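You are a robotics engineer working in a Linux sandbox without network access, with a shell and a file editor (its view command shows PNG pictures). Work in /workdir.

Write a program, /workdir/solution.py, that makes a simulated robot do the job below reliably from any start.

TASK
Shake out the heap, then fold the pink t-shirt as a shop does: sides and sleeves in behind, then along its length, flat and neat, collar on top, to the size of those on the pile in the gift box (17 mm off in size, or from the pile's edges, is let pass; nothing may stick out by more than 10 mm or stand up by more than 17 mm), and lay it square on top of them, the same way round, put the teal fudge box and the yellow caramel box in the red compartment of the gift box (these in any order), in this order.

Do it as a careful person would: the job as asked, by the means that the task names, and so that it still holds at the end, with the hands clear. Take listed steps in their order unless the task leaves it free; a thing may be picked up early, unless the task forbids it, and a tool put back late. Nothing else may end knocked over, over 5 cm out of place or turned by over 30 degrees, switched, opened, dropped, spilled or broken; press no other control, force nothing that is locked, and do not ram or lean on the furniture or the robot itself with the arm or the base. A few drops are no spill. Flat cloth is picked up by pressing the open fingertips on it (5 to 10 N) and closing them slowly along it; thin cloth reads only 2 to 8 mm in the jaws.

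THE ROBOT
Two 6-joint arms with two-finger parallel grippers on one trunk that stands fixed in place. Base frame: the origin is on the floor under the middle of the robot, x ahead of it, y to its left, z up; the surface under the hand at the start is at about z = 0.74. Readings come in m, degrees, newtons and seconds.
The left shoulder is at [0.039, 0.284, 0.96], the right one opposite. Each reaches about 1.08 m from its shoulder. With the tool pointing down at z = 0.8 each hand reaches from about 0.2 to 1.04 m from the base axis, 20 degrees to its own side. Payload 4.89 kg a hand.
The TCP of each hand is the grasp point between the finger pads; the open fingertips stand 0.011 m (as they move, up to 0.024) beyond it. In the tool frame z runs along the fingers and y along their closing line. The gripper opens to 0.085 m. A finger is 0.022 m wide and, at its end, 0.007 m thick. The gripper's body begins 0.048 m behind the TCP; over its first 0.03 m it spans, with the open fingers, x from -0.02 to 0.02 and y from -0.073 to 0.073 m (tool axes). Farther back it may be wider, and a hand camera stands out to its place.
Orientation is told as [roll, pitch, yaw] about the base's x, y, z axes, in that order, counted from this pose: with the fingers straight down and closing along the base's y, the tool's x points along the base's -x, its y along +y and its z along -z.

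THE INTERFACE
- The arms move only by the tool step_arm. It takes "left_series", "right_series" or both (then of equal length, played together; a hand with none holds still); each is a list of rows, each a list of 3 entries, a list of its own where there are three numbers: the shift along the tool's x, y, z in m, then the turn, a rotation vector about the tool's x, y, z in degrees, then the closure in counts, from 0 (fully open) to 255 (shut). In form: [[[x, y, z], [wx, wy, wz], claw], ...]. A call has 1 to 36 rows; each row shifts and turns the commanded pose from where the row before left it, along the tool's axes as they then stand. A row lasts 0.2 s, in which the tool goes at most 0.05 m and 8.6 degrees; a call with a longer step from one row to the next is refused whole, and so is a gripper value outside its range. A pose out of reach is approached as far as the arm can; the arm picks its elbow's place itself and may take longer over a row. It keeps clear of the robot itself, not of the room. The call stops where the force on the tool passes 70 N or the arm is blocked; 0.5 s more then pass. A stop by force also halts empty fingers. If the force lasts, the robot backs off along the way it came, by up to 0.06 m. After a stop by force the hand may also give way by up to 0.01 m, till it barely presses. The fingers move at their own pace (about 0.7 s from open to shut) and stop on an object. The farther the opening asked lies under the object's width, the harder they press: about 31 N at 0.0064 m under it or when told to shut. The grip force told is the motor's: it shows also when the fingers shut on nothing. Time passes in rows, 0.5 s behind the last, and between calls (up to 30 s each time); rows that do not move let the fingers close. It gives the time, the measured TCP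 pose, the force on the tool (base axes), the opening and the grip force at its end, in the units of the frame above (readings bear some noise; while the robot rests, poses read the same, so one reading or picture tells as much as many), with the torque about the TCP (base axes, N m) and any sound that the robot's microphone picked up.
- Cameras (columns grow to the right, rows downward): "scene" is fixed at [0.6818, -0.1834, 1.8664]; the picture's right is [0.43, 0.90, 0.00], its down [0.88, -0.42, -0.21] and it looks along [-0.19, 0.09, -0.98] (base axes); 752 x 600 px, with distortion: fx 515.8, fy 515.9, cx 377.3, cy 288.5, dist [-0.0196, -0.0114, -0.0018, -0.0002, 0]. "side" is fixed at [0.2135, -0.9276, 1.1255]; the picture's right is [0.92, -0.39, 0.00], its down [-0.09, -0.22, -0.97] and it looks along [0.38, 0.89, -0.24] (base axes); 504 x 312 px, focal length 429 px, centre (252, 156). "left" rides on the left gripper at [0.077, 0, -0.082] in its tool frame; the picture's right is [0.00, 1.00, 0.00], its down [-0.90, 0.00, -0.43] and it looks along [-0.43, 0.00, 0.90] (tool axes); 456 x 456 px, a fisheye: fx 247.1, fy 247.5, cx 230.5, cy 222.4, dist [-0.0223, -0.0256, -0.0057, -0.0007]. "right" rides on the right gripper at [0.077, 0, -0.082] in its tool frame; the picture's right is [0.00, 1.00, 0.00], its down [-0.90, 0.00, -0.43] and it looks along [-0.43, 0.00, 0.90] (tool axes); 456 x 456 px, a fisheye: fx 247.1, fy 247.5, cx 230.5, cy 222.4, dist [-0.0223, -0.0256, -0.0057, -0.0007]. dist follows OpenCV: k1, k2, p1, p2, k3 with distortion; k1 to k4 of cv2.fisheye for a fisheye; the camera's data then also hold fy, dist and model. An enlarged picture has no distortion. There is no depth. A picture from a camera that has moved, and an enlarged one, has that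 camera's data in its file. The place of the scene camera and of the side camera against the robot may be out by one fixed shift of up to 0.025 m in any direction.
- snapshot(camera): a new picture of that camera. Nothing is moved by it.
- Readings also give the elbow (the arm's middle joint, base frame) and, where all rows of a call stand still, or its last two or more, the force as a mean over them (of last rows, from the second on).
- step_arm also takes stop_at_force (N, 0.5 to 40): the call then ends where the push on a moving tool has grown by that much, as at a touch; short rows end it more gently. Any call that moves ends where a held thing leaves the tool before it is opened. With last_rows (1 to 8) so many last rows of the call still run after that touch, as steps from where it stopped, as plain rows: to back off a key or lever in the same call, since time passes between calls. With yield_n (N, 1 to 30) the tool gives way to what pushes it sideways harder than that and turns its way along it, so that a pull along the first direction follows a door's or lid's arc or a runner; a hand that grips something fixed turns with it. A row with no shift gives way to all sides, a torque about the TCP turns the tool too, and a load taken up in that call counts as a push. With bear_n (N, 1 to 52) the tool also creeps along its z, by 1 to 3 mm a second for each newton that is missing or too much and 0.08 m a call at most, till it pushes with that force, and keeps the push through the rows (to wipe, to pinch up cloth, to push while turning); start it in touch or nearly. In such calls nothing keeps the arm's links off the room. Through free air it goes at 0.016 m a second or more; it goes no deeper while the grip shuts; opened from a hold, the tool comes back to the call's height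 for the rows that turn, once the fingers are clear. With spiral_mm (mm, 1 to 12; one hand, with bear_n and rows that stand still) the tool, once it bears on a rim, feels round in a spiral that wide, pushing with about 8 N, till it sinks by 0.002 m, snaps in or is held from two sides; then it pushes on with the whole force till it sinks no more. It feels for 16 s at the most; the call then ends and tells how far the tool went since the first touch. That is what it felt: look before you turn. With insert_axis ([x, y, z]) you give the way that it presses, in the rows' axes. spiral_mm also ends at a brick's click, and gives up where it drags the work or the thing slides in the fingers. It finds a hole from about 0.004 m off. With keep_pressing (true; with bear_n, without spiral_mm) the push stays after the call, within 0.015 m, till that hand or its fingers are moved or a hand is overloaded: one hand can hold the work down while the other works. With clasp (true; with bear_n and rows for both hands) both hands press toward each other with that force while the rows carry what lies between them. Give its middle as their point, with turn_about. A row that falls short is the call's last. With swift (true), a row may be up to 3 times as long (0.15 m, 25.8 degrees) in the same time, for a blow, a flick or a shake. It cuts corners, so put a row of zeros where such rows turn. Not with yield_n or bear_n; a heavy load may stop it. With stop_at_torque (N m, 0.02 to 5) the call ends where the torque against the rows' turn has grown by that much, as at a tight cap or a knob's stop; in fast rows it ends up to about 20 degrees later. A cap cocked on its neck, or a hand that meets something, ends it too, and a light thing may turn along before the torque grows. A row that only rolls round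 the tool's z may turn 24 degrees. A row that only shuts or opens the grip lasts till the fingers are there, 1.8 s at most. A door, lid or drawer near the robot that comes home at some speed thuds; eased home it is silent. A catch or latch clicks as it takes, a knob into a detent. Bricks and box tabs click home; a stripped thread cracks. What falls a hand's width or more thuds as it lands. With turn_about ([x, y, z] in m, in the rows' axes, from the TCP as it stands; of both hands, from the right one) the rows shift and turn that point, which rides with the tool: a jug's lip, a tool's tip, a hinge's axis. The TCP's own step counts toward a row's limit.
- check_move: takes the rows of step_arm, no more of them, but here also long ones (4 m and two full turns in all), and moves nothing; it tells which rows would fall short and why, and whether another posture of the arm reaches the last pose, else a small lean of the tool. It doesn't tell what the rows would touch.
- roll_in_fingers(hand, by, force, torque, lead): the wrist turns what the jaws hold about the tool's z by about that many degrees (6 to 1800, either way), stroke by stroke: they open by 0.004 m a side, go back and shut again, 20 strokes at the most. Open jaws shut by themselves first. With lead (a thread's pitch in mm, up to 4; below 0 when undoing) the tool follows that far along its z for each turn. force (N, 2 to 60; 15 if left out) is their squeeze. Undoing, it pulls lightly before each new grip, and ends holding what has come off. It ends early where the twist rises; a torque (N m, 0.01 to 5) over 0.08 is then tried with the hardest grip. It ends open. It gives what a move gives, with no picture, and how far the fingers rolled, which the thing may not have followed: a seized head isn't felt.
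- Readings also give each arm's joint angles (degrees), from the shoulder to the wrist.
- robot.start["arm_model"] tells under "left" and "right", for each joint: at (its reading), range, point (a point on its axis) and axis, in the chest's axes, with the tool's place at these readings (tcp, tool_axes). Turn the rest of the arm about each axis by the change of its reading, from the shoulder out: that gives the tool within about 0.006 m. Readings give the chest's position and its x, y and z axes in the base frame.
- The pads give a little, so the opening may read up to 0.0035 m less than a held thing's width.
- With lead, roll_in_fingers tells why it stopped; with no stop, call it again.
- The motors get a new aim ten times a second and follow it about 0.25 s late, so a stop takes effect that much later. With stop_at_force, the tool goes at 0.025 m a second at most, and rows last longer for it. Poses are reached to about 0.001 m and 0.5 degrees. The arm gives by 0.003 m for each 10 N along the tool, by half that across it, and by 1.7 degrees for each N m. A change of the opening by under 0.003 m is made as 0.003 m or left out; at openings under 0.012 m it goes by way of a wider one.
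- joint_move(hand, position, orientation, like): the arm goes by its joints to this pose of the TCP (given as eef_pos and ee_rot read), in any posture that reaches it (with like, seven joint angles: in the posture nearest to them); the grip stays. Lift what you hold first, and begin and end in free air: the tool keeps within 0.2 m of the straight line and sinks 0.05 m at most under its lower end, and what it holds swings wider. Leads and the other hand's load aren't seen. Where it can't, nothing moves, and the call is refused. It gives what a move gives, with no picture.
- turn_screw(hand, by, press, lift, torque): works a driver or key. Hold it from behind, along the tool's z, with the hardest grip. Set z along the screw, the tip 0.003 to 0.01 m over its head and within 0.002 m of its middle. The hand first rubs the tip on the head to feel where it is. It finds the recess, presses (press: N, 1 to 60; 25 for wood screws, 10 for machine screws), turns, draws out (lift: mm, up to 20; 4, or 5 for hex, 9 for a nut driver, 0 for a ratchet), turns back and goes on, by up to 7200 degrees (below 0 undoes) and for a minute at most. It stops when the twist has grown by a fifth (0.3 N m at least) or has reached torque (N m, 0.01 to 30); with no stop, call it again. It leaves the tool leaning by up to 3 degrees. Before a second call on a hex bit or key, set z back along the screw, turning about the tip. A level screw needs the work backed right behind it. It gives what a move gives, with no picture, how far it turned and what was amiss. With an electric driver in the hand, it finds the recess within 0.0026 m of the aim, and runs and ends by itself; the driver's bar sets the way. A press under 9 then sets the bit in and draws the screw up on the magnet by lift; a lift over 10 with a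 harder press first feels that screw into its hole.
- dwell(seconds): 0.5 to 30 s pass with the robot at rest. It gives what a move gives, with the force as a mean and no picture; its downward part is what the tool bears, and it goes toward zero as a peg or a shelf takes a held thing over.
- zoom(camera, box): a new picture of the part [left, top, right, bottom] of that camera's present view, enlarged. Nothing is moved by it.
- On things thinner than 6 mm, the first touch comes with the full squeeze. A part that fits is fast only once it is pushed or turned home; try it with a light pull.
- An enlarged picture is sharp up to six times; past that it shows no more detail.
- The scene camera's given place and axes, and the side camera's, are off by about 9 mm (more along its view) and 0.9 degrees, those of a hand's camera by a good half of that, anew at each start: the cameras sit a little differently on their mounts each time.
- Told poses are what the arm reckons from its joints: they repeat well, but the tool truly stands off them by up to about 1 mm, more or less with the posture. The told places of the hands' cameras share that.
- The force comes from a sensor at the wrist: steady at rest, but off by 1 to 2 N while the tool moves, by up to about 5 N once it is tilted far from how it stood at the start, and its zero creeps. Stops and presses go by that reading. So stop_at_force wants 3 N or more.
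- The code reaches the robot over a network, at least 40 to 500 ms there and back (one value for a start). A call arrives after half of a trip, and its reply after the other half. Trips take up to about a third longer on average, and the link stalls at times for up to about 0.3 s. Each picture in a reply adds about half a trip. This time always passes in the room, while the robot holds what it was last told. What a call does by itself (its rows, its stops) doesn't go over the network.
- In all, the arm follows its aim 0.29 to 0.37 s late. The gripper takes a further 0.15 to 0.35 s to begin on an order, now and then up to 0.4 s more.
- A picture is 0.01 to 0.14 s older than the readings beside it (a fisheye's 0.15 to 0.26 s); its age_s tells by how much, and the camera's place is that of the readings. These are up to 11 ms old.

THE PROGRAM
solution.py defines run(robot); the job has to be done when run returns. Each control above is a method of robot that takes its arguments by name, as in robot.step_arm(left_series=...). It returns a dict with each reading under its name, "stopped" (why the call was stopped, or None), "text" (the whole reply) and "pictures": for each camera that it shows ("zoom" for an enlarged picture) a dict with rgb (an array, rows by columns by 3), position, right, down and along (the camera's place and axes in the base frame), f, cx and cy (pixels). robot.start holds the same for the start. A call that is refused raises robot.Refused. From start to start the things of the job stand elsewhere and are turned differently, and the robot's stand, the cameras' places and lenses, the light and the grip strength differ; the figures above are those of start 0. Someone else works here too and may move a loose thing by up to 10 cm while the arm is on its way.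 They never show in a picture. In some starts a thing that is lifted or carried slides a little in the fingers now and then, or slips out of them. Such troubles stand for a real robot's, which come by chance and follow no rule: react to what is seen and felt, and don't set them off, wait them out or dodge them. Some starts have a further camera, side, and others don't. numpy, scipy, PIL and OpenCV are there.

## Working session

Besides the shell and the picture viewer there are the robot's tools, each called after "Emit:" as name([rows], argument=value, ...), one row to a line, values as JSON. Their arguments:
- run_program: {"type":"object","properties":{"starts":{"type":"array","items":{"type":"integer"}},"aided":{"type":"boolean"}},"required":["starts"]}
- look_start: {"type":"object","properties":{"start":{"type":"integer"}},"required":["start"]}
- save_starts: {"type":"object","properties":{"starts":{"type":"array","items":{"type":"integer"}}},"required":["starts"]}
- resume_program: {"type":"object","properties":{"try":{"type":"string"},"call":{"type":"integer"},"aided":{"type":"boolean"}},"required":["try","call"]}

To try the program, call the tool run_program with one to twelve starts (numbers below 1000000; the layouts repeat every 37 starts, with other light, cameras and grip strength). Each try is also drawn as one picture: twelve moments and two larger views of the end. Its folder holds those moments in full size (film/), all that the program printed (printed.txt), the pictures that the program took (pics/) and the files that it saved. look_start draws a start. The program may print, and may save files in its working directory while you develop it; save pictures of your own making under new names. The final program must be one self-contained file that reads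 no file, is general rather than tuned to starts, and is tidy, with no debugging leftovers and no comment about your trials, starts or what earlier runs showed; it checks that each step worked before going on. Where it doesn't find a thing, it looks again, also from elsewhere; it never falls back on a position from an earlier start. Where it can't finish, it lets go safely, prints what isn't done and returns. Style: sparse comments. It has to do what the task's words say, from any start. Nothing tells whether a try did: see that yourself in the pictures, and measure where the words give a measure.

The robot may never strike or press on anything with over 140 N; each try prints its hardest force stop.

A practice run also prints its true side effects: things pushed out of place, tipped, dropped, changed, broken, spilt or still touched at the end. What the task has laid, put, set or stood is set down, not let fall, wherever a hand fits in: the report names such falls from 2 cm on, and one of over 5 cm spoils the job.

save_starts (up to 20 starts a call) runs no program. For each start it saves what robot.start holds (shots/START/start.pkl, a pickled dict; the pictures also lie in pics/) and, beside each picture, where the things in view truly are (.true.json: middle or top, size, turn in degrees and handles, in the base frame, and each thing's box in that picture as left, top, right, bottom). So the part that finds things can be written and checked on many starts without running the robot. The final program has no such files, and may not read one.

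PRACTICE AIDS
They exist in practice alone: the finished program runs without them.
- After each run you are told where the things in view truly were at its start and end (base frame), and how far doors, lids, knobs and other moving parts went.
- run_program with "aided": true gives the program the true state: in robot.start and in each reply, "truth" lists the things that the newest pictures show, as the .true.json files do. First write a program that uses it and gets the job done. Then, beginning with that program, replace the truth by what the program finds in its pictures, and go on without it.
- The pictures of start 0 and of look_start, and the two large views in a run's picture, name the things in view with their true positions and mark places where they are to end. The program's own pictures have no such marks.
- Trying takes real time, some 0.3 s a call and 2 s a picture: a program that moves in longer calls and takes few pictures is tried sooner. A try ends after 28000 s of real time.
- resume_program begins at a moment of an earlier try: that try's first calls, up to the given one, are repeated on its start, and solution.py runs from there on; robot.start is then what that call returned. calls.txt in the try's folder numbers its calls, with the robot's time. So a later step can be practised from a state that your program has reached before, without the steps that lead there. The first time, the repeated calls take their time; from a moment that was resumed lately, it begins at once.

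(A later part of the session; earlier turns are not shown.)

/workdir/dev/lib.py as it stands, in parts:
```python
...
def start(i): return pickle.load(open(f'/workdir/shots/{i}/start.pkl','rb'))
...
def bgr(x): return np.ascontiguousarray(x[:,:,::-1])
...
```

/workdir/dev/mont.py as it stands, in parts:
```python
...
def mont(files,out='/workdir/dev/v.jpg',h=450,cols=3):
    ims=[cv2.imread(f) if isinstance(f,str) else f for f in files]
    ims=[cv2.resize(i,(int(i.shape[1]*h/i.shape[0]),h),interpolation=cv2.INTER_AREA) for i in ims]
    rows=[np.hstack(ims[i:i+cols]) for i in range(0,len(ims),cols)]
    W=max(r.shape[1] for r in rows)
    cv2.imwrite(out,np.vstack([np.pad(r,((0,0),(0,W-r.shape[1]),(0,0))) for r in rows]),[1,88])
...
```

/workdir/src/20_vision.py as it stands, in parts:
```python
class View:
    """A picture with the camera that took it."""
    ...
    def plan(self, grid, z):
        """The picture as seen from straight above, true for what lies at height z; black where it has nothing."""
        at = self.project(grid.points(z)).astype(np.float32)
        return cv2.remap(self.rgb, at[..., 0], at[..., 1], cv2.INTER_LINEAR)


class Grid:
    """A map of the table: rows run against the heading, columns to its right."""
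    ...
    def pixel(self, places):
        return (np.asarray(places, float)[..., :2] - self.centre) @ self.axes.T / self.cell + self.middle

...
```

```bash
cd /workdir; cat dev/dbg.py dev/known.py dev/e7.py; cat dev/lib.py dev/mont.py; cat dev/fake.py; cat /tmp/f6.py
```

```text
_log=open('log.txt','w')
def LOG(*a):
    _log.write(' '.join(str(x) for x in a)+'\n'); _log.flush()
class Spy:
    def __init__(s,r):
        s.r=r; s.start=r.start; s.Refused=r.Refused; s.n=0; s.t0=time.time(); s.T={}; s.keep(r.start)
    def keep(s,o):
        for t in o.get('truth') or []: s.T[t['name']]=t
    def __getattr__(s,name):
        f=getattr(s.r,name)
        def call(**kw):
            o=f(**kw); s.n+=1; s.keep(o)
            n=max([len(v) for k,v in kw.items() if k.endswith('series')]+[0])
            opt={k:v for k,v in kw.items() if not k.endswith('series')}
            LOG(f"[{s.n}] {name} n={n} {opt} wall {time.time()-s.t0:.0f} t={o.get('time')}")
            for h in HANDS:
                if h+'_series' in kw: LOG('    ',h,o[h+'_eef_pos'],o[h+'_ee_rot'],o[h+'_ft_force'],o[h+'_opening'],o[h+'_grasp_force'])
            for ln in o['text'].split('\n'):
                if ln and not ln.startswith(('left_','right_','time','chest','pictures','left joints allow','right joints allow','truth','taken','stops so far')) and 'f, cx and cy' not in ln: LOG('     >',ln[:200])
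            if name=='step_arm' or name=='zoom':
                for t in o.get('truth') or []:
                    if 'pink' in t['name'] and t!=getattr(s,'_l',None): LOG('    T',t['own_corners'],t['neck'],t['lies_open'],t['top_z']); s._l=t
            return o
        return call
    def th(s,k): return next(v for n,v in s.T.items() if k in n)
def zoom_at(robot,c,p,half):
    d=np.asarray(p)-c['position']; z=d@c['along']; u=np.array([c['cx']+c['f']*(d@c['right'])/z,c['cy']+c['f']*(d@c['down'])/z]); r=half*c['f']/z
    return robot.zoom(camera='scene',box=[int(x) for x in (max(0,u[0]-r),max(0,u[1]-r),min(752,u[0]+r),min(600,u[1]+r))])['pictures']['zoom']

KNOWN={0: {'cam': [0.6818, -0.1834, 1.8664], 'comp': {'top': [0.505, 0.264, 0.752], 'yaw': -94.0}, 'pile': {'centre': [0.668, 0.252, 0.783], 'yaw': -93.0}}, 1: {'cam': [0.0962, 0.0969, 1.7854], 'comp': {'top': [0.399, 0.274, 0.752], 'yaw': -87.0}, 'pile': {'centre': [0.562, 0.281, 0.783], 'yaw': -87.0}}, 3: {'cam': [0.5877, -0.243, 1.8319], 'comp': {'top': [0.46, 0.241, 0.752], 'yaw': -81.0}, 'pile': {'centre': [0.621, 0.266, 0.783], 'yaw': -80.0}}, 4: {'cam': [0.759, -0.4414, 2.1132], 'comp': {'top': [0.454, 0.121, 0.752], 'yaw': -92.0}, 'pile': {'centre': [0.617, 0.113, 0.783], 'yaw': -92.0}}, 5: {'cam': [0.5283, -0.3248, 1.779], 'comp': {'top': [0.406, 0.26, 0.752], 'yaw': -97.0}, 'pile': {'centre': [0.567, 0.239, 0.783], 'yaw': -97.0}}, 6: {'cam': [0.1306, 0.0671, 1.7962], 'comp': {'top': [0.505, 0.201, 0.752], 'yaw': -87.0}, 'pile': {'centre': [0.668, 0.208, 0.783], 'yaw': -87.0}}, 7: {'cam': [0.498, -0.3528, 1.787], 'comp': {'top': [0.459, 0.327, 0.752], 'yaw': -93.0}, 'pile': {'centre': [0.622, 0.318, 0.783], 'yaw': -92.0}}, 8: {'cam': [0.2818, -0.1273, 1.8217], 'comp': {'top': [0.543, 0.219, 0.752], 'yaw': -88.0},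 'pile': {'centre': [0.706, 0.223, 0.783], 'yaw': -88.0}}, 9: {'cam': [0.5422, -0.2828, 1.8049], 'comp': {'top': [0.457, 0.255, 0.752], 'yaw': -93.0}, 'pile': {'centre': [0.62, 0.245, 0.783], 'yaw': -93.0}}, 11: {'cam': [0.4498, 0.2002, 1.8265], 'comp': {'top': [0.399, 0.253, 0.752], 'yaw': -86.0}, 'pile': {'centre': [0.562, 0.262, 0.783], 'yaw': -86.0}}, 12: {'cam': [0.3472, 0.0985, 1.857], 'comp': {'top': [0.351, 0.181, 0.752], 'yaw': -88.0}, 'pile': {'centre': [0.514, 0.184, 0.783], 'yaw': -88.0}}, 13: {'cam': [0.0513, 0.0001, 1.8132], 'comp': {'top': [0.359, 0.208, 0.752], 'yaw': -99.0}, 'pile': {'centre': [0.52, 0.182, 0.783], 'yaw': -98.0}}, 14: {'cam': [0.2326, -0.0573, 1.8698], 'comp': {'top': [0.351, 0.235, 0.752], 'yaw': -94.0}, 'pile': {'centre': [0.513, 0.222, 0.783], 'yaw': -94.0}}, 15: {'cam': [0.8972, 0.0384, 1.8273], 'comp': {'top': [0.701, 0.257, 0.752], 'yaw': -94.0}, 'pile': {'centre': [0.863, 0.245, 0.783], 'yaw': -93.0}}, 16: {'cam': [0.3649, -0.0014, 1.8632], 'comp': {'top': [0.401, 0.18, 0.752], 'yaw': -90.0}, 'pile': {'centre': [0.565, 0.179, 0.783], 'yaw': -90.0}}, 17: {'cam': [0.8182, 0.0585, 1.8217], 'comp': {'top': [0.548, 0.264, 0.752], 'yaw': -93.0}, 'pile': {'centre': [0.711, 0.255, 0.783], 'yaw': -92.0}}, 18: {'cam': [0.5038, -0.3497, 1.8135], 'comp': {'top': [0.45, 0.282, 0.752], 'yaw': -94.0}, 'pile': {'centre': [0.612, 0.269, 0.783], 'yaw': -94.0}}, 19: {'cam': [0.6451, -0.2239, 1.7911], 'comp': {'top': [0.403, 0.321, 0.752], 'yaw': -96.0}, 'pile': {'centre': [0.565, 0.303, 0.783], 'yaw': -95.0}}}
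def which(sc): return min(KNOWN,key=lambda i: norm(np.array(KNOWN[i]["cam"])-sc["position"]))
def run(robot):
    robot=Spy(robot); A=Arms(robot); sc=robot.start['pictures']['scene']; sd=robot.start['pictures'].get('side')
    idx=which(sc); K=KNOWN[idx]; cp=K['comp']
    var={1:0,7:1,5:2,9:3,19:4,11:5}[idx]; LOG('var',var)
    a=cp['yaw']+90; f=heading(a); l=perp(f); bc=np.array(cp['top'][:2])+0.104*f; Z=(0,0)
    P=lambda xy,z: np.array([xy[0],xy[1],0.74+z]); C=lambda u,v: bc+u*f+v*l; W=lambda u,v,z: P(C(u,v),z)
    _rows=A.rows
    def rows(ways,step,turn):
        s=_rows(ways,step,turn); st={h:[A.position(h),A.axes(h)] for h in HANDS}; g=9
        for i in range(len(next(iter(s.values())))):
            for h in s:
                st[h]=[st[h][0]+st[h][1]@s[h][i][0],st[h][1]@Rotation.from_rotvec(s[h][i][1],degrees=True).as_matrix()]
            g=min(g,A.gap(st))
        LOG('  gap',round(g,3)); assert g>-0.01; return s
    A.rows=rows
    def tip(xy,z,yaw,lean,op=0.004):
        ax=orientation(yaw,lean); return P(xy,z+0.011*abs(ax[2,0])+(op/2+0.005)*abs(ax[2,1]))-tip_length(op)*ax[:,2]
    def pinch(g,op=0.04,z=0.003,claws=(255,),n=7,high=0.1):
        ways={}
        for h,(xy,yaw,lean) in g.items():
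            lean=A.reaching(h,P(xy,0.03),lean); tp=lambda z: tip(xy,z,yaw,lean,op)
            ways[h]=[Pose(tp(high),yaw,lean,claw_for(op)),Pose(tp(z+0.03)),Pose(tp(z+0.008)),Pose(tp(z))]
        A.go({h:w[0] for h,w in ways.items()},step=0.09,turn=18); A.go({h:w[1:] for h,w in ways.items()}); A.work_claws(list(g),list(claws),bear_n=n)
    seq=lambda hs:{h:[x[h] for x in hs] for h in hs[0]}
    def extra_views(p,half):
        for name,c in (('scene',sc),('side',sd)):
            v=View(c); u=v.project(p); r=half*c['f']/norm(p-v.position); H,Wd=v.rgb.shape[:2]; ry=r*(0.6 if name=='side' else 0.9)
            box=[int(x) for x in (max(0,u[0]-r),max(0,u[1]-ry),min(Wd,u[0]+r),min(H,u[1]+ry))]
            if box[2]-box[0]>30 and box[3]-box[1]>30:
                cv2.imwrite(f'{name}_{robot.n:03d}.png',robot.zoom(camera=name,box=box)['pictures']['zoom']['rgb'][:,:,::-1])
    def look(c,name,ways=None,hand='right',z=0.745,h=0.42,half=0.3,box=[70,0,390,320]):
        w=ways or {k:[] for k in HANDS}
        if hand=='right':
            w['right'].append(Pose(P(c+0.04*f,h),a,Z,0)); w['left'].append(Pose(W(-0.05,0.0,0.3),a,Z))
        else:
            w['left'].append(Pose(P(c+0.04*f,h),a,Z,0)); w['right'].append(Pose([0.45,-0.55,1.1],0,Z))
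        A.go(w,step=0.09,turn=18)
        v=View(robot.zoom(camera=hand,box=box)['pictures']['zoom']); g=Grid(c,half+0.03,0.001,a); im=v.plan(g,z)
        o=outline(opened(pink(im),2),g); cv2.imwrite(f'plan_{name}.png',im[:,:,::-1]); extra_views(np.append(c,z),half)
        return o
    def release(op=0.04,back=0.03):
        return {h:[Pose(claw=claw_for(op)),Pose(A.position(h)-back*A.axes(h)[:,2]),Pose(A.position(h)-back*A.axes(h)[:,2]+0.1*UP)] for h in HANDS}
    far=lambda o,d:o[np.argmax(o@d)]
    near_yaw=lambda y,to: to+wrap(y-to,180)
    # 1: one cuff
    T=robot.th('pink')
    cA=np.array(T['own_corners'][2][:2]); cB=np.array(T['own_corners'][3][:2]); ab=bearing(cA-cB)
    dA=heading(ab-38.3-120); side=heading(ab-38.3+152)
    pinch({'right':(cA+0.012*dA-0.005*side,wrap(bearing(dA)+180),Z)},high=0.14)
    top=W(0.08,-0.38,0.62); p0=A.position('right')
    A.go({'right':[Pose(p0+0.2*UP),Pose(top,a-90,Z),Pose(top-0.1*UP),Pose(top),Pose(top-0.1*UP),Pose(top),Pose(top-0.1*UP),Pose(top),Pose(),Pose()],'left':[Pose(W(-0.05,0.1,0.3),a)]},turn=14,step=0.101)
    A.go({'right':[Pose(W(0.08,-0.25,0.6)),Pose(W(0.07,-0.28,0.48)),Pose(W(0.02,-0.66,0.08)),Pose(W(0.02,-0.72,0.05))]})
    A.go({'left':Pose(W(0.08,-0.25,0.33),a,Z,0)},step=0.09); robot.zoom(camera='left',box=[70,0,390,320])
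    zoom_at(robot,sc,W(0.05,-0.47,0),0.3); T=robot.th('pink')
    cB=np.array(T['own_corners'][3][:2]); d=unit(np.array(T['neck'][:2])-cB)
    pinch({'left':(cB+0.002*d,bearing(d),Z)})
    # 2: both cuffs
    pl,pr=A.position('left'),A.position('right')
    hold=lambda u,z,s:({'left':Pose(W(u,-0.45+s,z),a-90,Z),'right':Pose(W(u,-0.45-s,z),a-90,Z)})
    A.go(seq([{'left':Pose(pl+0.15*UP),'right':Pose(pr+0.15*UP)},hold(0.02,0.47,0.2)]),step=0.06)
    A.go(hold(0.02,0.47,0.27),stop_at_force=3)
    s=norm(A.position('left')-A.position('right'))/2-0.006; LOG('span',2*s)
    A.go(seq([hold(0.02,0.39,s),hold(0.02,0.49,s),hold(0.02,0.39,s),hold(0.02,0.49,s),hold(0.02,0.49,s)]),step=0.11)
    if var==5: A.go(seq([hold(0.26,0.45,s),hold(0.24,0.38,s),hold(-0.1,0.06,s),hold(-0.17,0.03,s)]))
    else: A.go(seq([hold(-0.14,0.42,s),hold(-0.14,0.36,s),hold(0.17,0.06,s),hold(0.21,0.03,s)]))
    o=look(C(0.03,-0.45),'a',release())
    # 3: hem
    d=f if var==5 else -f
    cl,cr=far(o,d+l),far(o,d-l); n=unit(cl-cr); e=-perp(n); d=e if var==5 else -e; b=bearing(e); LOG('hem',cl,cr,norm(cl-cr))
    g={'left':(cl-0.015*d-0.018*n,b-90,Z),'right':(cr-0.015*d+0.018*n,b-90,Z)}
    pinch(g)
    s=norm(g['left'][0]-g['right'][0])/2+0.001
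    def hold(c,z,ang,tilt=0):
        n=perp(heading(ang)); ln=-tilt*heading(ang)
        return {'left':Pose(P(c+s*n,z),ang-90,ln),'right':Pose(P(c-s*n,z),ang-90,Z)}
    mid=(g['left'][0]+g['right'][0])/2
    if var==5:
        A.go(seq([hold(mid+0.01*d,0.06,b),hold(mid+0.2*f,0.06,a),hold(mid+0.21*f,0.032,a)]))
        look(C(0.12,-0.45),'b',release()); return
    t1=35
    A.go(seq([hold(mid-0.1*d,0.2,b),hold(C(0.02,-0.47),0.5,b),hold(C(0.02,-0.47),0.48,a+45,t1/2),hold(C(0.02,-0.52),0.48,a+90,t1)]),step=0.07,turn=12)
    robot.snapshot(camera='side')
    A.go(seq([hold(C(0.02,-0.58),0.46,a+90,t1),hold(C(0.02,-0.56),0.41,a+90,t1),hold(C(0.02,-0.25),0.09,a+90,10),hold(C(0.02,-0.185),0.03,a+90,0)]))
    o=look(C(0.02,-0.40),'b',release())
    def frame(o):
        d,n=l,-f; cn,cf=far(o,d+n),far(o,d-n); n=unit(cn-cf); d=-perp(n); hem=(cn+cf)/2
        q=np.c_[(o-hem)@d,(o-hem)@n]
        fits=[np.polyfit(q[m,0],q[m,1],1) for m in ((q[:,0]<-0.02)&(q[:,0]>-0.21)&(q[:,1]*sg>0.1) for sg in (1,-1))]
        k=np.mean(fits,0); hem=hem+k[1]*n; d=unit(d+k[0]*n); n=perp(d)
        LOG('flat',cn,cf,norm(cn-cf),'L',-q[:,0].min(),'fits',fits,'tips',q[np.argmax(q[:,1])],q[np.argmin(q[:,1])]); return hem,d,n
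    hem,d,n=frame(o); b=bearing(d)
    S=lambda u,v:hem+u*d+v*n
    half=[0.089,0.089,0.092,0.087,0.089][var]
    for sg in (-1,1):
        out=sg*n
        if sg==1: o=look(C(0.02,-0.40),'c',w)
        hc=far(o,d+out); ct=far(o,out); ext=(ct-hem)@out
        ph=hc-0.022*d-0.014*out; ps=ct-0.02*out
        yaws=[near_yaw(b,a+70),near_yaw(b,a-70)]; l1=[0,40,40,25,45][var]*out; extra=0.016
        if ext<0.21:
            T=robot.th('pink'); cs=[np.array(c[:2]) for c in T['own_corners'][2:]]; c=max(cs,key=lambda c:(c-hem)@out); LOG('sleeve in',ext,T['own_corners'])
            pinch({'right':(c+0.005*out,yaws[1],Z)},z=0.012,n=4)
            A.go({'right':[Pose(P(c+0.03*out,0.08)),Pose(P(S(-0.32,sg*0.18),0.08)),Pose(P(S(-0.325,sg*0.215),0.03))]})
            o=look(C(0.02,-0.40),'b%d'%sg,release()); ct=far(o,out); ps=ct-0.02*out; hc=far(o,d+out); ph=hc-0.022*d-0.014*out
        pinch({'left':(ph,yaws[0],Z),'right':(ps,yaws[1],Z)})
        w={}
        for h,p,y in (('left',ph,yaws[0]),('right',ps,yaws[1])):
            V=(p-hem)@out; D=V-half; De=D-extra-0.004; base=p-D*out; w[h]=[]
            for t in np.linspace(0,1,9)[1:]:
                R=D+(De-D)*min(1,3*t); ln=l1*t; ze=0.008 if h=='left' else (0.01 if sg==-1 else 0.02)
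                w[h].append(Pose(tip(base+R*np.cos(t*np.pi)*out,(0.8*R if h=='right' else R)*np.sin(t*np.pi)+0.004*(1-t)+ze*t,y,ln),y,ln))
        A.go(w,step=0.04); extra_views(P(S(-0.2,0),0),0.3)
        w=release(0.035)
    o=look(C(0.02,-0.40),'d',w)
    if var in(2,4):
        for u in (-0.02,-0.12,-0.21):
            ps={'left':(S(u,0.078),b-90,-15*n),'right':(S(u,-0.078),b+90,15*n)}
            A.go({h:[Pose(tip(p,0.05,y,ln),y,ln,255)] for h,(p,y,ln) in ps.items()},step=0.09,turn=18)
            A.go({h:[Pose(tip(p,0.02,y,ln)),Pose(tip(p,0.006,y,ln)),Pose(tip(p,0.003,y,ln)),Pose(),Pose(),Pose()] for h,(p,y,ln) in ps.items()})
            A.go({h:[Pose(tip(p,0.05,y,ln))] for h,(p,y,ln) in ps.items()})
        o=look(C(0.02,-0.40),'d2',{h:[Pose(A.position(h)+0.1*UP)] for h in HANDS})
    q=np.c_[(o-hem)@d,(o-hem)@n]
    for u in (-0.02,-0.1,-0.2,-0.3,-0.38):
        m=abs(q[:,0]-u)<0.004; LOG('width at',u,q[m,1].min().round(3),q[m,1].max().round(3))
    e=q[abs(q[:,1])<0.08,0].max(); L=e-q[:,0].min(); LOG('L',L,e)
    inn=[0.016,0.016,0.026,0.02,0.016][var]; v=0.06
    g={'left':(S(e-inn,v),b-90,-20*n),'right':(S(e-inn,-v),b+90,20*n)}
    pinch(g,z=0.006,n=10,op=0.045)
    D=L-0.229-inn+0.005; w={}; l1=[0,30,30,30,40][var]
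    for h,(p,y,ln) in g.items():
        base=p-D*d; w[h]=[]
        for t in np.linspace(0,1,11)[1:]:
            R=D-0.028*min(1,2*t); l2=ln+l1*t*d*(1 if h=='right' else 0.0)
            w[h].append(Pose(tip(base+R*np.cos(t*np.pi)*d,0.7*R*np.sin(t*np.pi)+0.008+0.012*t,y,l2),y,l2))
    A.go(w,step=0.045); extra_views(P(S(-0.3,0),0),0.2)
    o=look(S(-0.32,0)+0.04*l,'e',release(),'left',z=0.755,h=0.33,half=0.2)
    q=np.c_[(o-hem)@d,(o-hem)@n]; e=q[:,0].max(); m=(q[:,0]>e-0.08)&(q[:,0]<e-0.03); vc=(q[m,1].min()+q[m,1].max())/2
    LOG('bundle',q.min(0),q.max(0),'fold end',q[m,1].min(),q[m,1].max()); v=[0.065,0.06,0.07,0.065,0.055][var]
    es=[q[abs(q[:,1]-vc-sg*v)<0.01,0].max() for sg in (1,-1)]; op=[0.05,0.06,0.05,0.06,0.05][var]; inn=op/2-0.006
    g={'left':(S(es[0]-inn,vc+v),b-90,-15*n),'right':(S(es[1]-inn,vc-v),b+90,15*n)}
    pinch(g,op=op,z=0.008,n=[10,15,15,10,10][var])
    mid=(g['left'][0]+g['right'][0])/2; s=v+0.002
    def hold(c,z,ang,fw=0):
        n=perp(heading(ang)); r={}
        for h,sg in (('left',1),('right',-1)):
            ln=-15*sg*n+fw*heading(ang); y=ang-90*sg; r[h]=Pose(tip(c+sg*s*n,z,y,ln),y,ln)
        return r
    pile=np.array(K['pile']['centre'][:2]); pa=K['pile']['yaw']+90; Q=lambda u:pile+u*heading(pa)
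    A.go(seq([hold(mid-0.04*d,0.08,b),hold(mid-0.12*d,0.24,b),hold(mid-0.1*d,0.31,b)])); extra_views(P(mid-0.1*d,0.18),0.25)
    A.go(seq([hold((mid+Q(0.1))/2,0.33,(b+pa)/2),hold(Q(0.125),0.32,pa),hold(Q(0.13),0.29,pa),hold(Q(0.13),0.29,pa)])); extra_views(P(Q(0.1),0.18),0.25)
    fw=[0,30,30,30,30][var]
    A.go(seq([hold(Q(0.11),0.25,pa),hold(Q(-0.04),0.11,pa,fw*0.7),hold(Q(-0.092),0.066,pa,fw)]),step=0.035); extra_views(P(Q(0),0.08),0.2)
    w=release(0.035,0.035); w['right'].append(Pose(W(0,-0.3,0.3),a,Z)); w['left'].append(Pose())
    look(pile,'f',w,'left',z=0.81,h=0.33,half=0.2)
    LOG(robot.th('pink'))
import glob,json,pickle,sys,os
for _f in sorted(glob.glob('/workdir/src/*.py')): exec(open(_f).read())
sys.path.insert(0,'/workdir/dev')
from viz import load
from mont import mont
def start(i): return pickle.load(open(f'/workdir/shots/{i}/start.pkl','rb'))
def truth(i):
    T={}
    for f in glob.glob(f'/workdir/shots/{i}/pics/*.true.json'):
        for t in json.load(open(f))['things']: T[t['name']]=t
    return lambda k: next((v for n,v in T.items() if k in n),None)
def bgr(x): return np.ascontiguousarray(x[:,:,::-1])
def gray(x,lo,hi): return cv2.cvtColor(np.clip((x-lo)/(hi-lo)*255,0,255).astype(np.uint8),cv2.COLOR_GRAY2BGR)
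import sys,cv2,numpy as np
def mont(files,out='/workdir/dev/v.jpg',h=450,cols=3):
    ims=[cv2.imread(f) if isinstance(f,str) else f for f in files]
    ims=[cv2.resize(i,(int(i.shape[1]*h/i.shape[0]),h),interpolation=cv2.INTER_AREA) for i in ims]
    rows=[np.hstack(ims[i:i+cols]) for i in range(0,len(ims),cols)]
    W=max(r.shape[1] for r in rows)
    cv2.imwrite(out,np.vstack([np.pad(r,((0,0),(0,W-r.shape[1]),(0,0))) for r in rows]),[1,88])
if __name__=='__main__': mont(sys.argv[3:],h=int(sys.argv[1]),cols=int(sys.argv[2]))
"""Kinematic stand-in for the robot: checks rows and catches crashes before a real try."""
import pickle,json,numpy as np,sys
from scipy.spatial.transform import Rotation as Rot
D=np.diag([-1.,1.,-1.])
class Fake:
    class Refused(Exception): pass
    def __init__(s,i):
        s.start=pickle.load(open(f'/workdir/shots/{i}/start.pkl','rb'))
        s.start['truth']=json.load(open(f'/workdir/shots/{i}/pics/000_scene.true.json'))['things']
        s.o=dict(s.start); s.t=0
    def step_arm(s,**kw):
        o=dict(s.o); o['text']=''; k=3 if kw.get('swift') else 1
        for h in ('left','right'):
            rows=kw.get(h+'_series')
            if not rows: continue
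            assert len(rows)<=36; n=len(rows)
            p=np.array(o[h+'_eef_pos']); R=Rot.from_euler('xyz',o[h+'_ee_rot'],degrees=True).as_matrix()@D
            for d,w,c in rows:
                assert np.linalg.norm(d)<=0.05*k and np.linalg.norm(w)<=8.6*k,(d,w); assert 0<=c<=255
                p=p+R@d; R=R@Rot.from_rotvec(w,degrees=True).as_matrix()
            o[h+'_eef_pos']=p.round(4).tolist(); o[h+'_ee_rot']=Rot.from_matrix(R@D).as_euler('xyz',degrees=True).round(1).tolist()
            o[h+'_opening']=max(0.004,round(0.0852*(1-c/255),4))
        s.t+=n*0.2+1; o['time']=round(s.t,1); s.o=o; return o
    def snapshot(s,camera): return {'text':'','pictures':{camera:s.start['pictures'][camera]}}
    def zoom(s,camera,box): return {'text':'','pictures':{'zoom':s.start['pictures'][camera]}}
    def dwell(s,seconds): return s.o
if __name__=='__main__':
    g={}; exec(open('/workdir/solution.py').read(),g)
    for i in sys.argv[1:]: g['run'](Fake(int(i)))
import sys; sys.path.insert(0,'/workdir/dev')
from fake import *
import cv2
g={}; exec(open('/workdir/solution.py').read(),g)
# synthetic outlines for a dry run
def shirt(hem,d,half=False,tuck=False):
    n=np.array([-d[1],d[0]])
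    pts=[(0,.155),(-.245,.155),(-.25,.2),(-.33,.245),(-.41,.14),(-.44,.055),(-.41,0)]
    if half: pts=[(0,.0945),(-.43,.0945),(-.44,.055),(-.41,0)]
    if half==2: pts=[(-.21,.0945),(-.43,.0945),(-.44,.055),(-.41,0)]
    pts=np.array(pts+[(u,-v) for u,v in pts[::-1]]+pts[:1])
    q=np.vstack([a+np.linspace(0,1,200)[:,None]*(b-a) for a,b in zip(pts[:-1],pts[1:])])
    return hem+q[:,:1]*d+q[:,1:]*n
for i in sys.argv[1:]:
    F=Fake(int(i)); cp=[t for t in F.start['truth'] if 'compart' in t['name']][0]
    a=cp['yaw']+90; f=g['heading'](a); l=g['perp'](f); bc=np.array(cp['top'][:2])+0.104*f

    h2=bc+0.02*f-0.17*l
    outs=iter([shirt(bc+(0.15 if i=="11" else -0.12)*f-0.45*l,f if i=="11" else -f),shirt(h2,l),shirt(h2,l),*[shirt(h2,l,1)]*(2 if i in("5","19") else 1),shirt(h2,l,2),shirt(h2,l,2)])
    g['outline']=lambda *a: next(outs)
    T0=[t for t in F.start['truth'] if 'pink' in t['name']][0]; T1=dict(T0); T1['own_corners']=[[0]*3]*3+[list(bc+0.1*f-0.27*l)+[0]]; T1['neck']=list(bc-0.03*f-0.48*l)+[0]
    ts=iter([T0,T1,T1,T1]); g['Spy'].th=lambda s,k: next(ts)
    try: g['run'](F)
    except AssertionError as e: print('ASSERT',e)
```

View /workdir/start0/pics/000_scene.png

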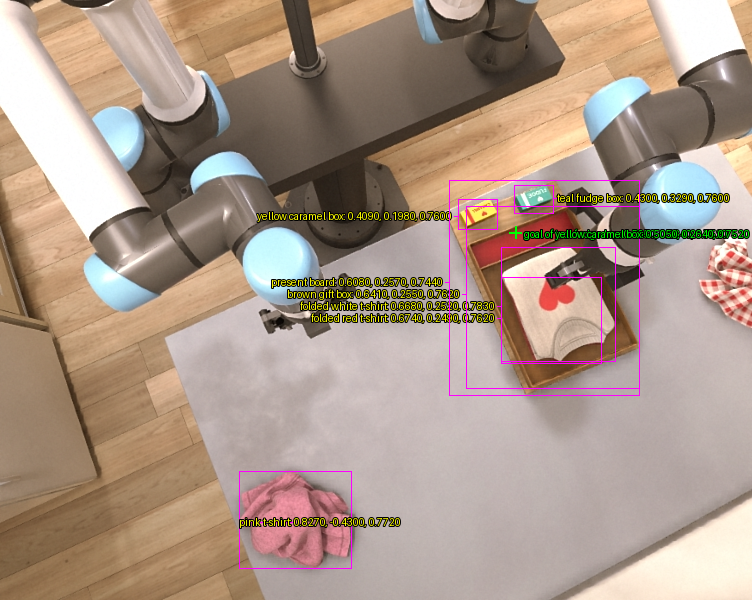

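```bash
cd /workdir; ls runs/011_start11 runs/011_start1; python3 dev/mont.py 420 4 runs/011_start11/plan_a.png runs/011_start11/plan_b.png runs/011_start1/plan_{a,b,c,d,e,f}.png runs/011_start5/plan_{a,b} runs/011_start7/plan_a.png runs/011_start7/plan_b.png 2>/dev/null || python3 dev/mont.py 420 4 runs/011_start11/plan_a.png runs/011_start11/plan_b.png runs/011_start1/plan_{a,b,c,d,e,f}.png runs/011_start5/plan_{a,b}.png runs/011_start7/plan_a.png runs/011_start7/plan_b.png
```

```text
runs/011_start1:
calls.txt
film
film.png
log.txt
pics
plan_a.png
plan_b.png
plan_c.png
plan_d.png
plan_e.png
plan_f.png
printed.txt
scene_017.png
scene_027.png
scene_033.png
scene_037.png
scene_043.png
scene_047.png
scene_053.png
scene_057.png
scene_063.png
scene_066.png
scene_069.png
scene_073.png
side_018.png
side_028.png
side_034.png
side_038.png
side_044.png
side_048.png
side_054.png
side_058.png
side_064.png
side_067.png
side_070.png
side_074.png
solution.py

runs/011_start11:
calls.txt
film
film.png
log.txt
pics
plan_a.png
plan_b.png
printed.txt
scene_017.png
scene_025.png
side_018.png
side_026.png
solution.py
```

View /workdir/dev/v.jpg

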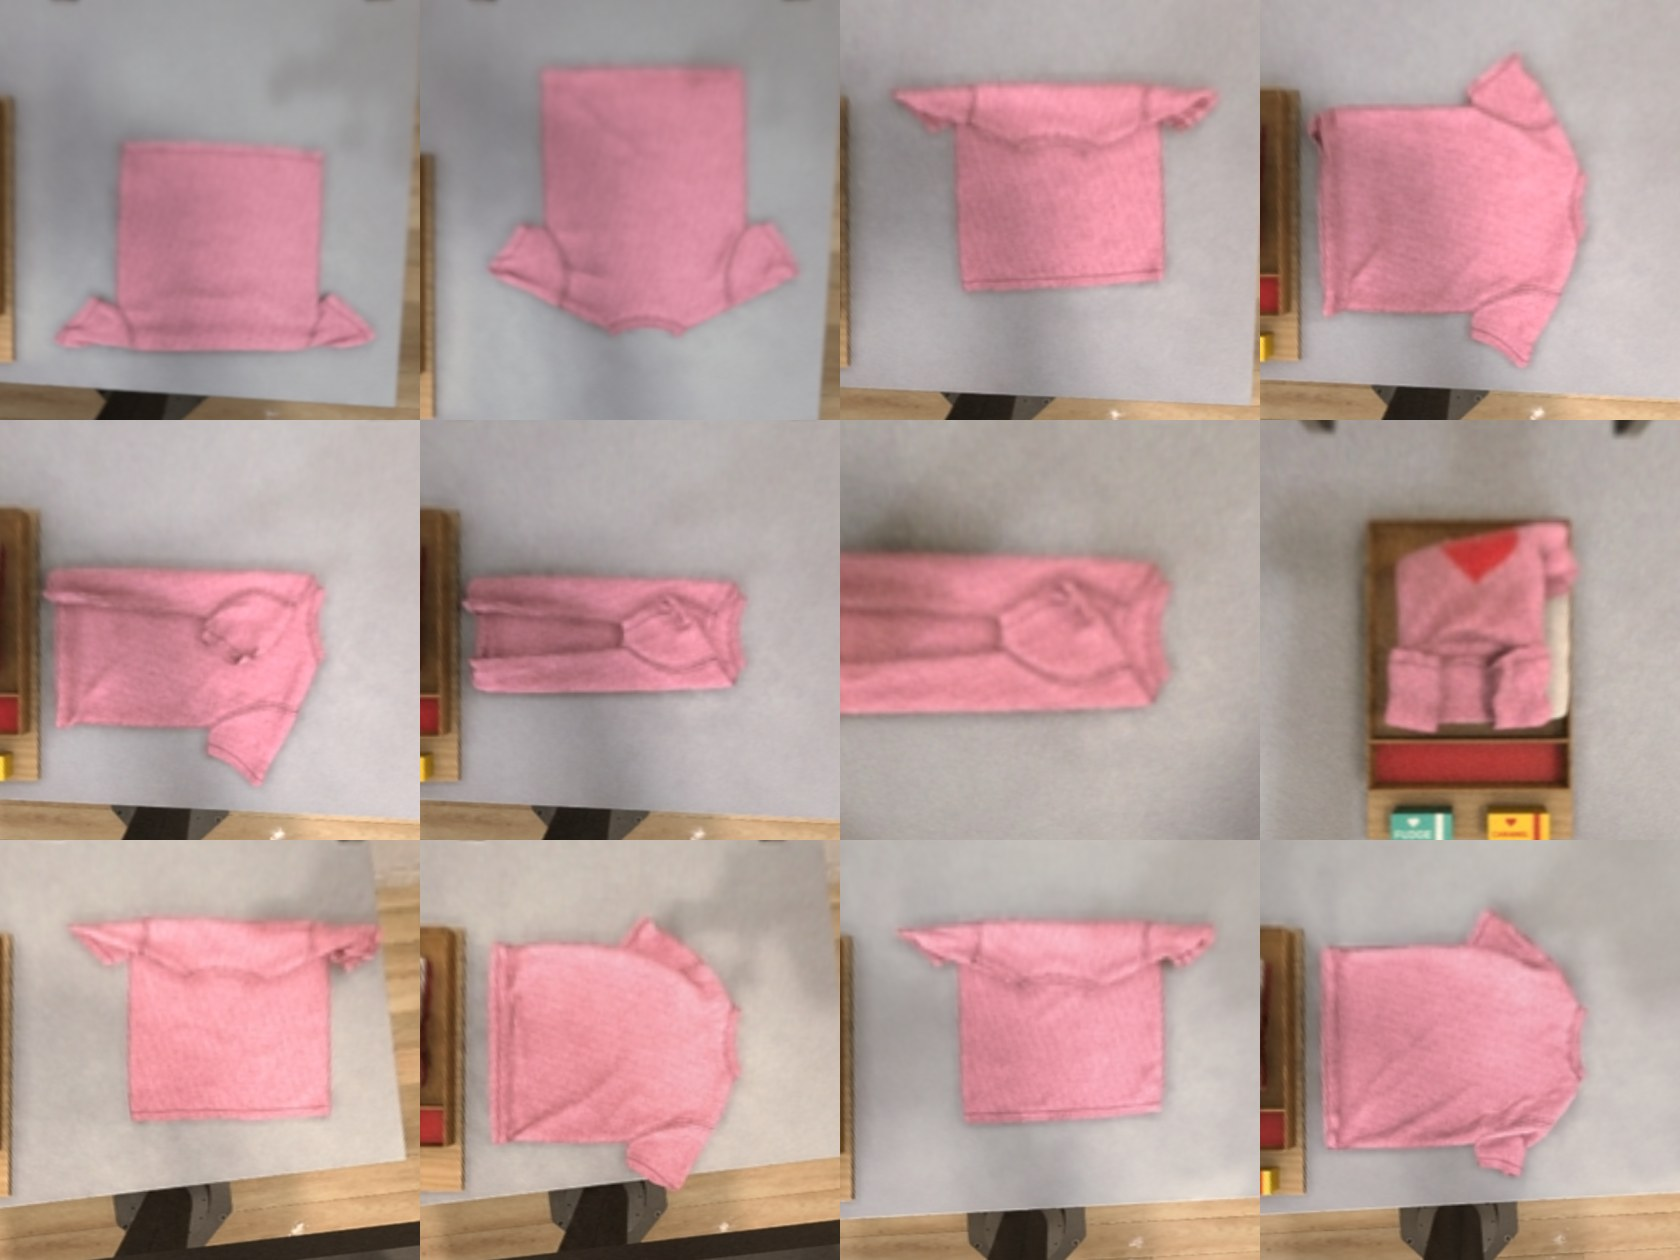

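```bash
cd /workdir; cat > /tmp/t1.py <<'E'
exec(open('/workdir/dev/lib.py').read())
ims=[]
for i in (2,10,15,4,8,12):
    s=start(i); v=View(s['pictures']['scene']); g=Grid((0.65,-0.05),(0.65,0.8),0.0028,0); im=bgr(v.plan(g,0.74))
    for b,c in (((0.06,0.42),(255,0,0)),((0.06,-0.42),(0,0,255))):
        for r in (0.92,1.05): cv2.circle(im,tuple(int(x) for x in g.pixel(b)),int(r/g.cell),c,1)
    cv2.putText(im,str(i),(5,25),0,0.9,(0,255,0),2); ims.append(im)
mont(ims,h=465,cols=3)
E
python3 /tmp/t1.py
```

```text
(no output)
```

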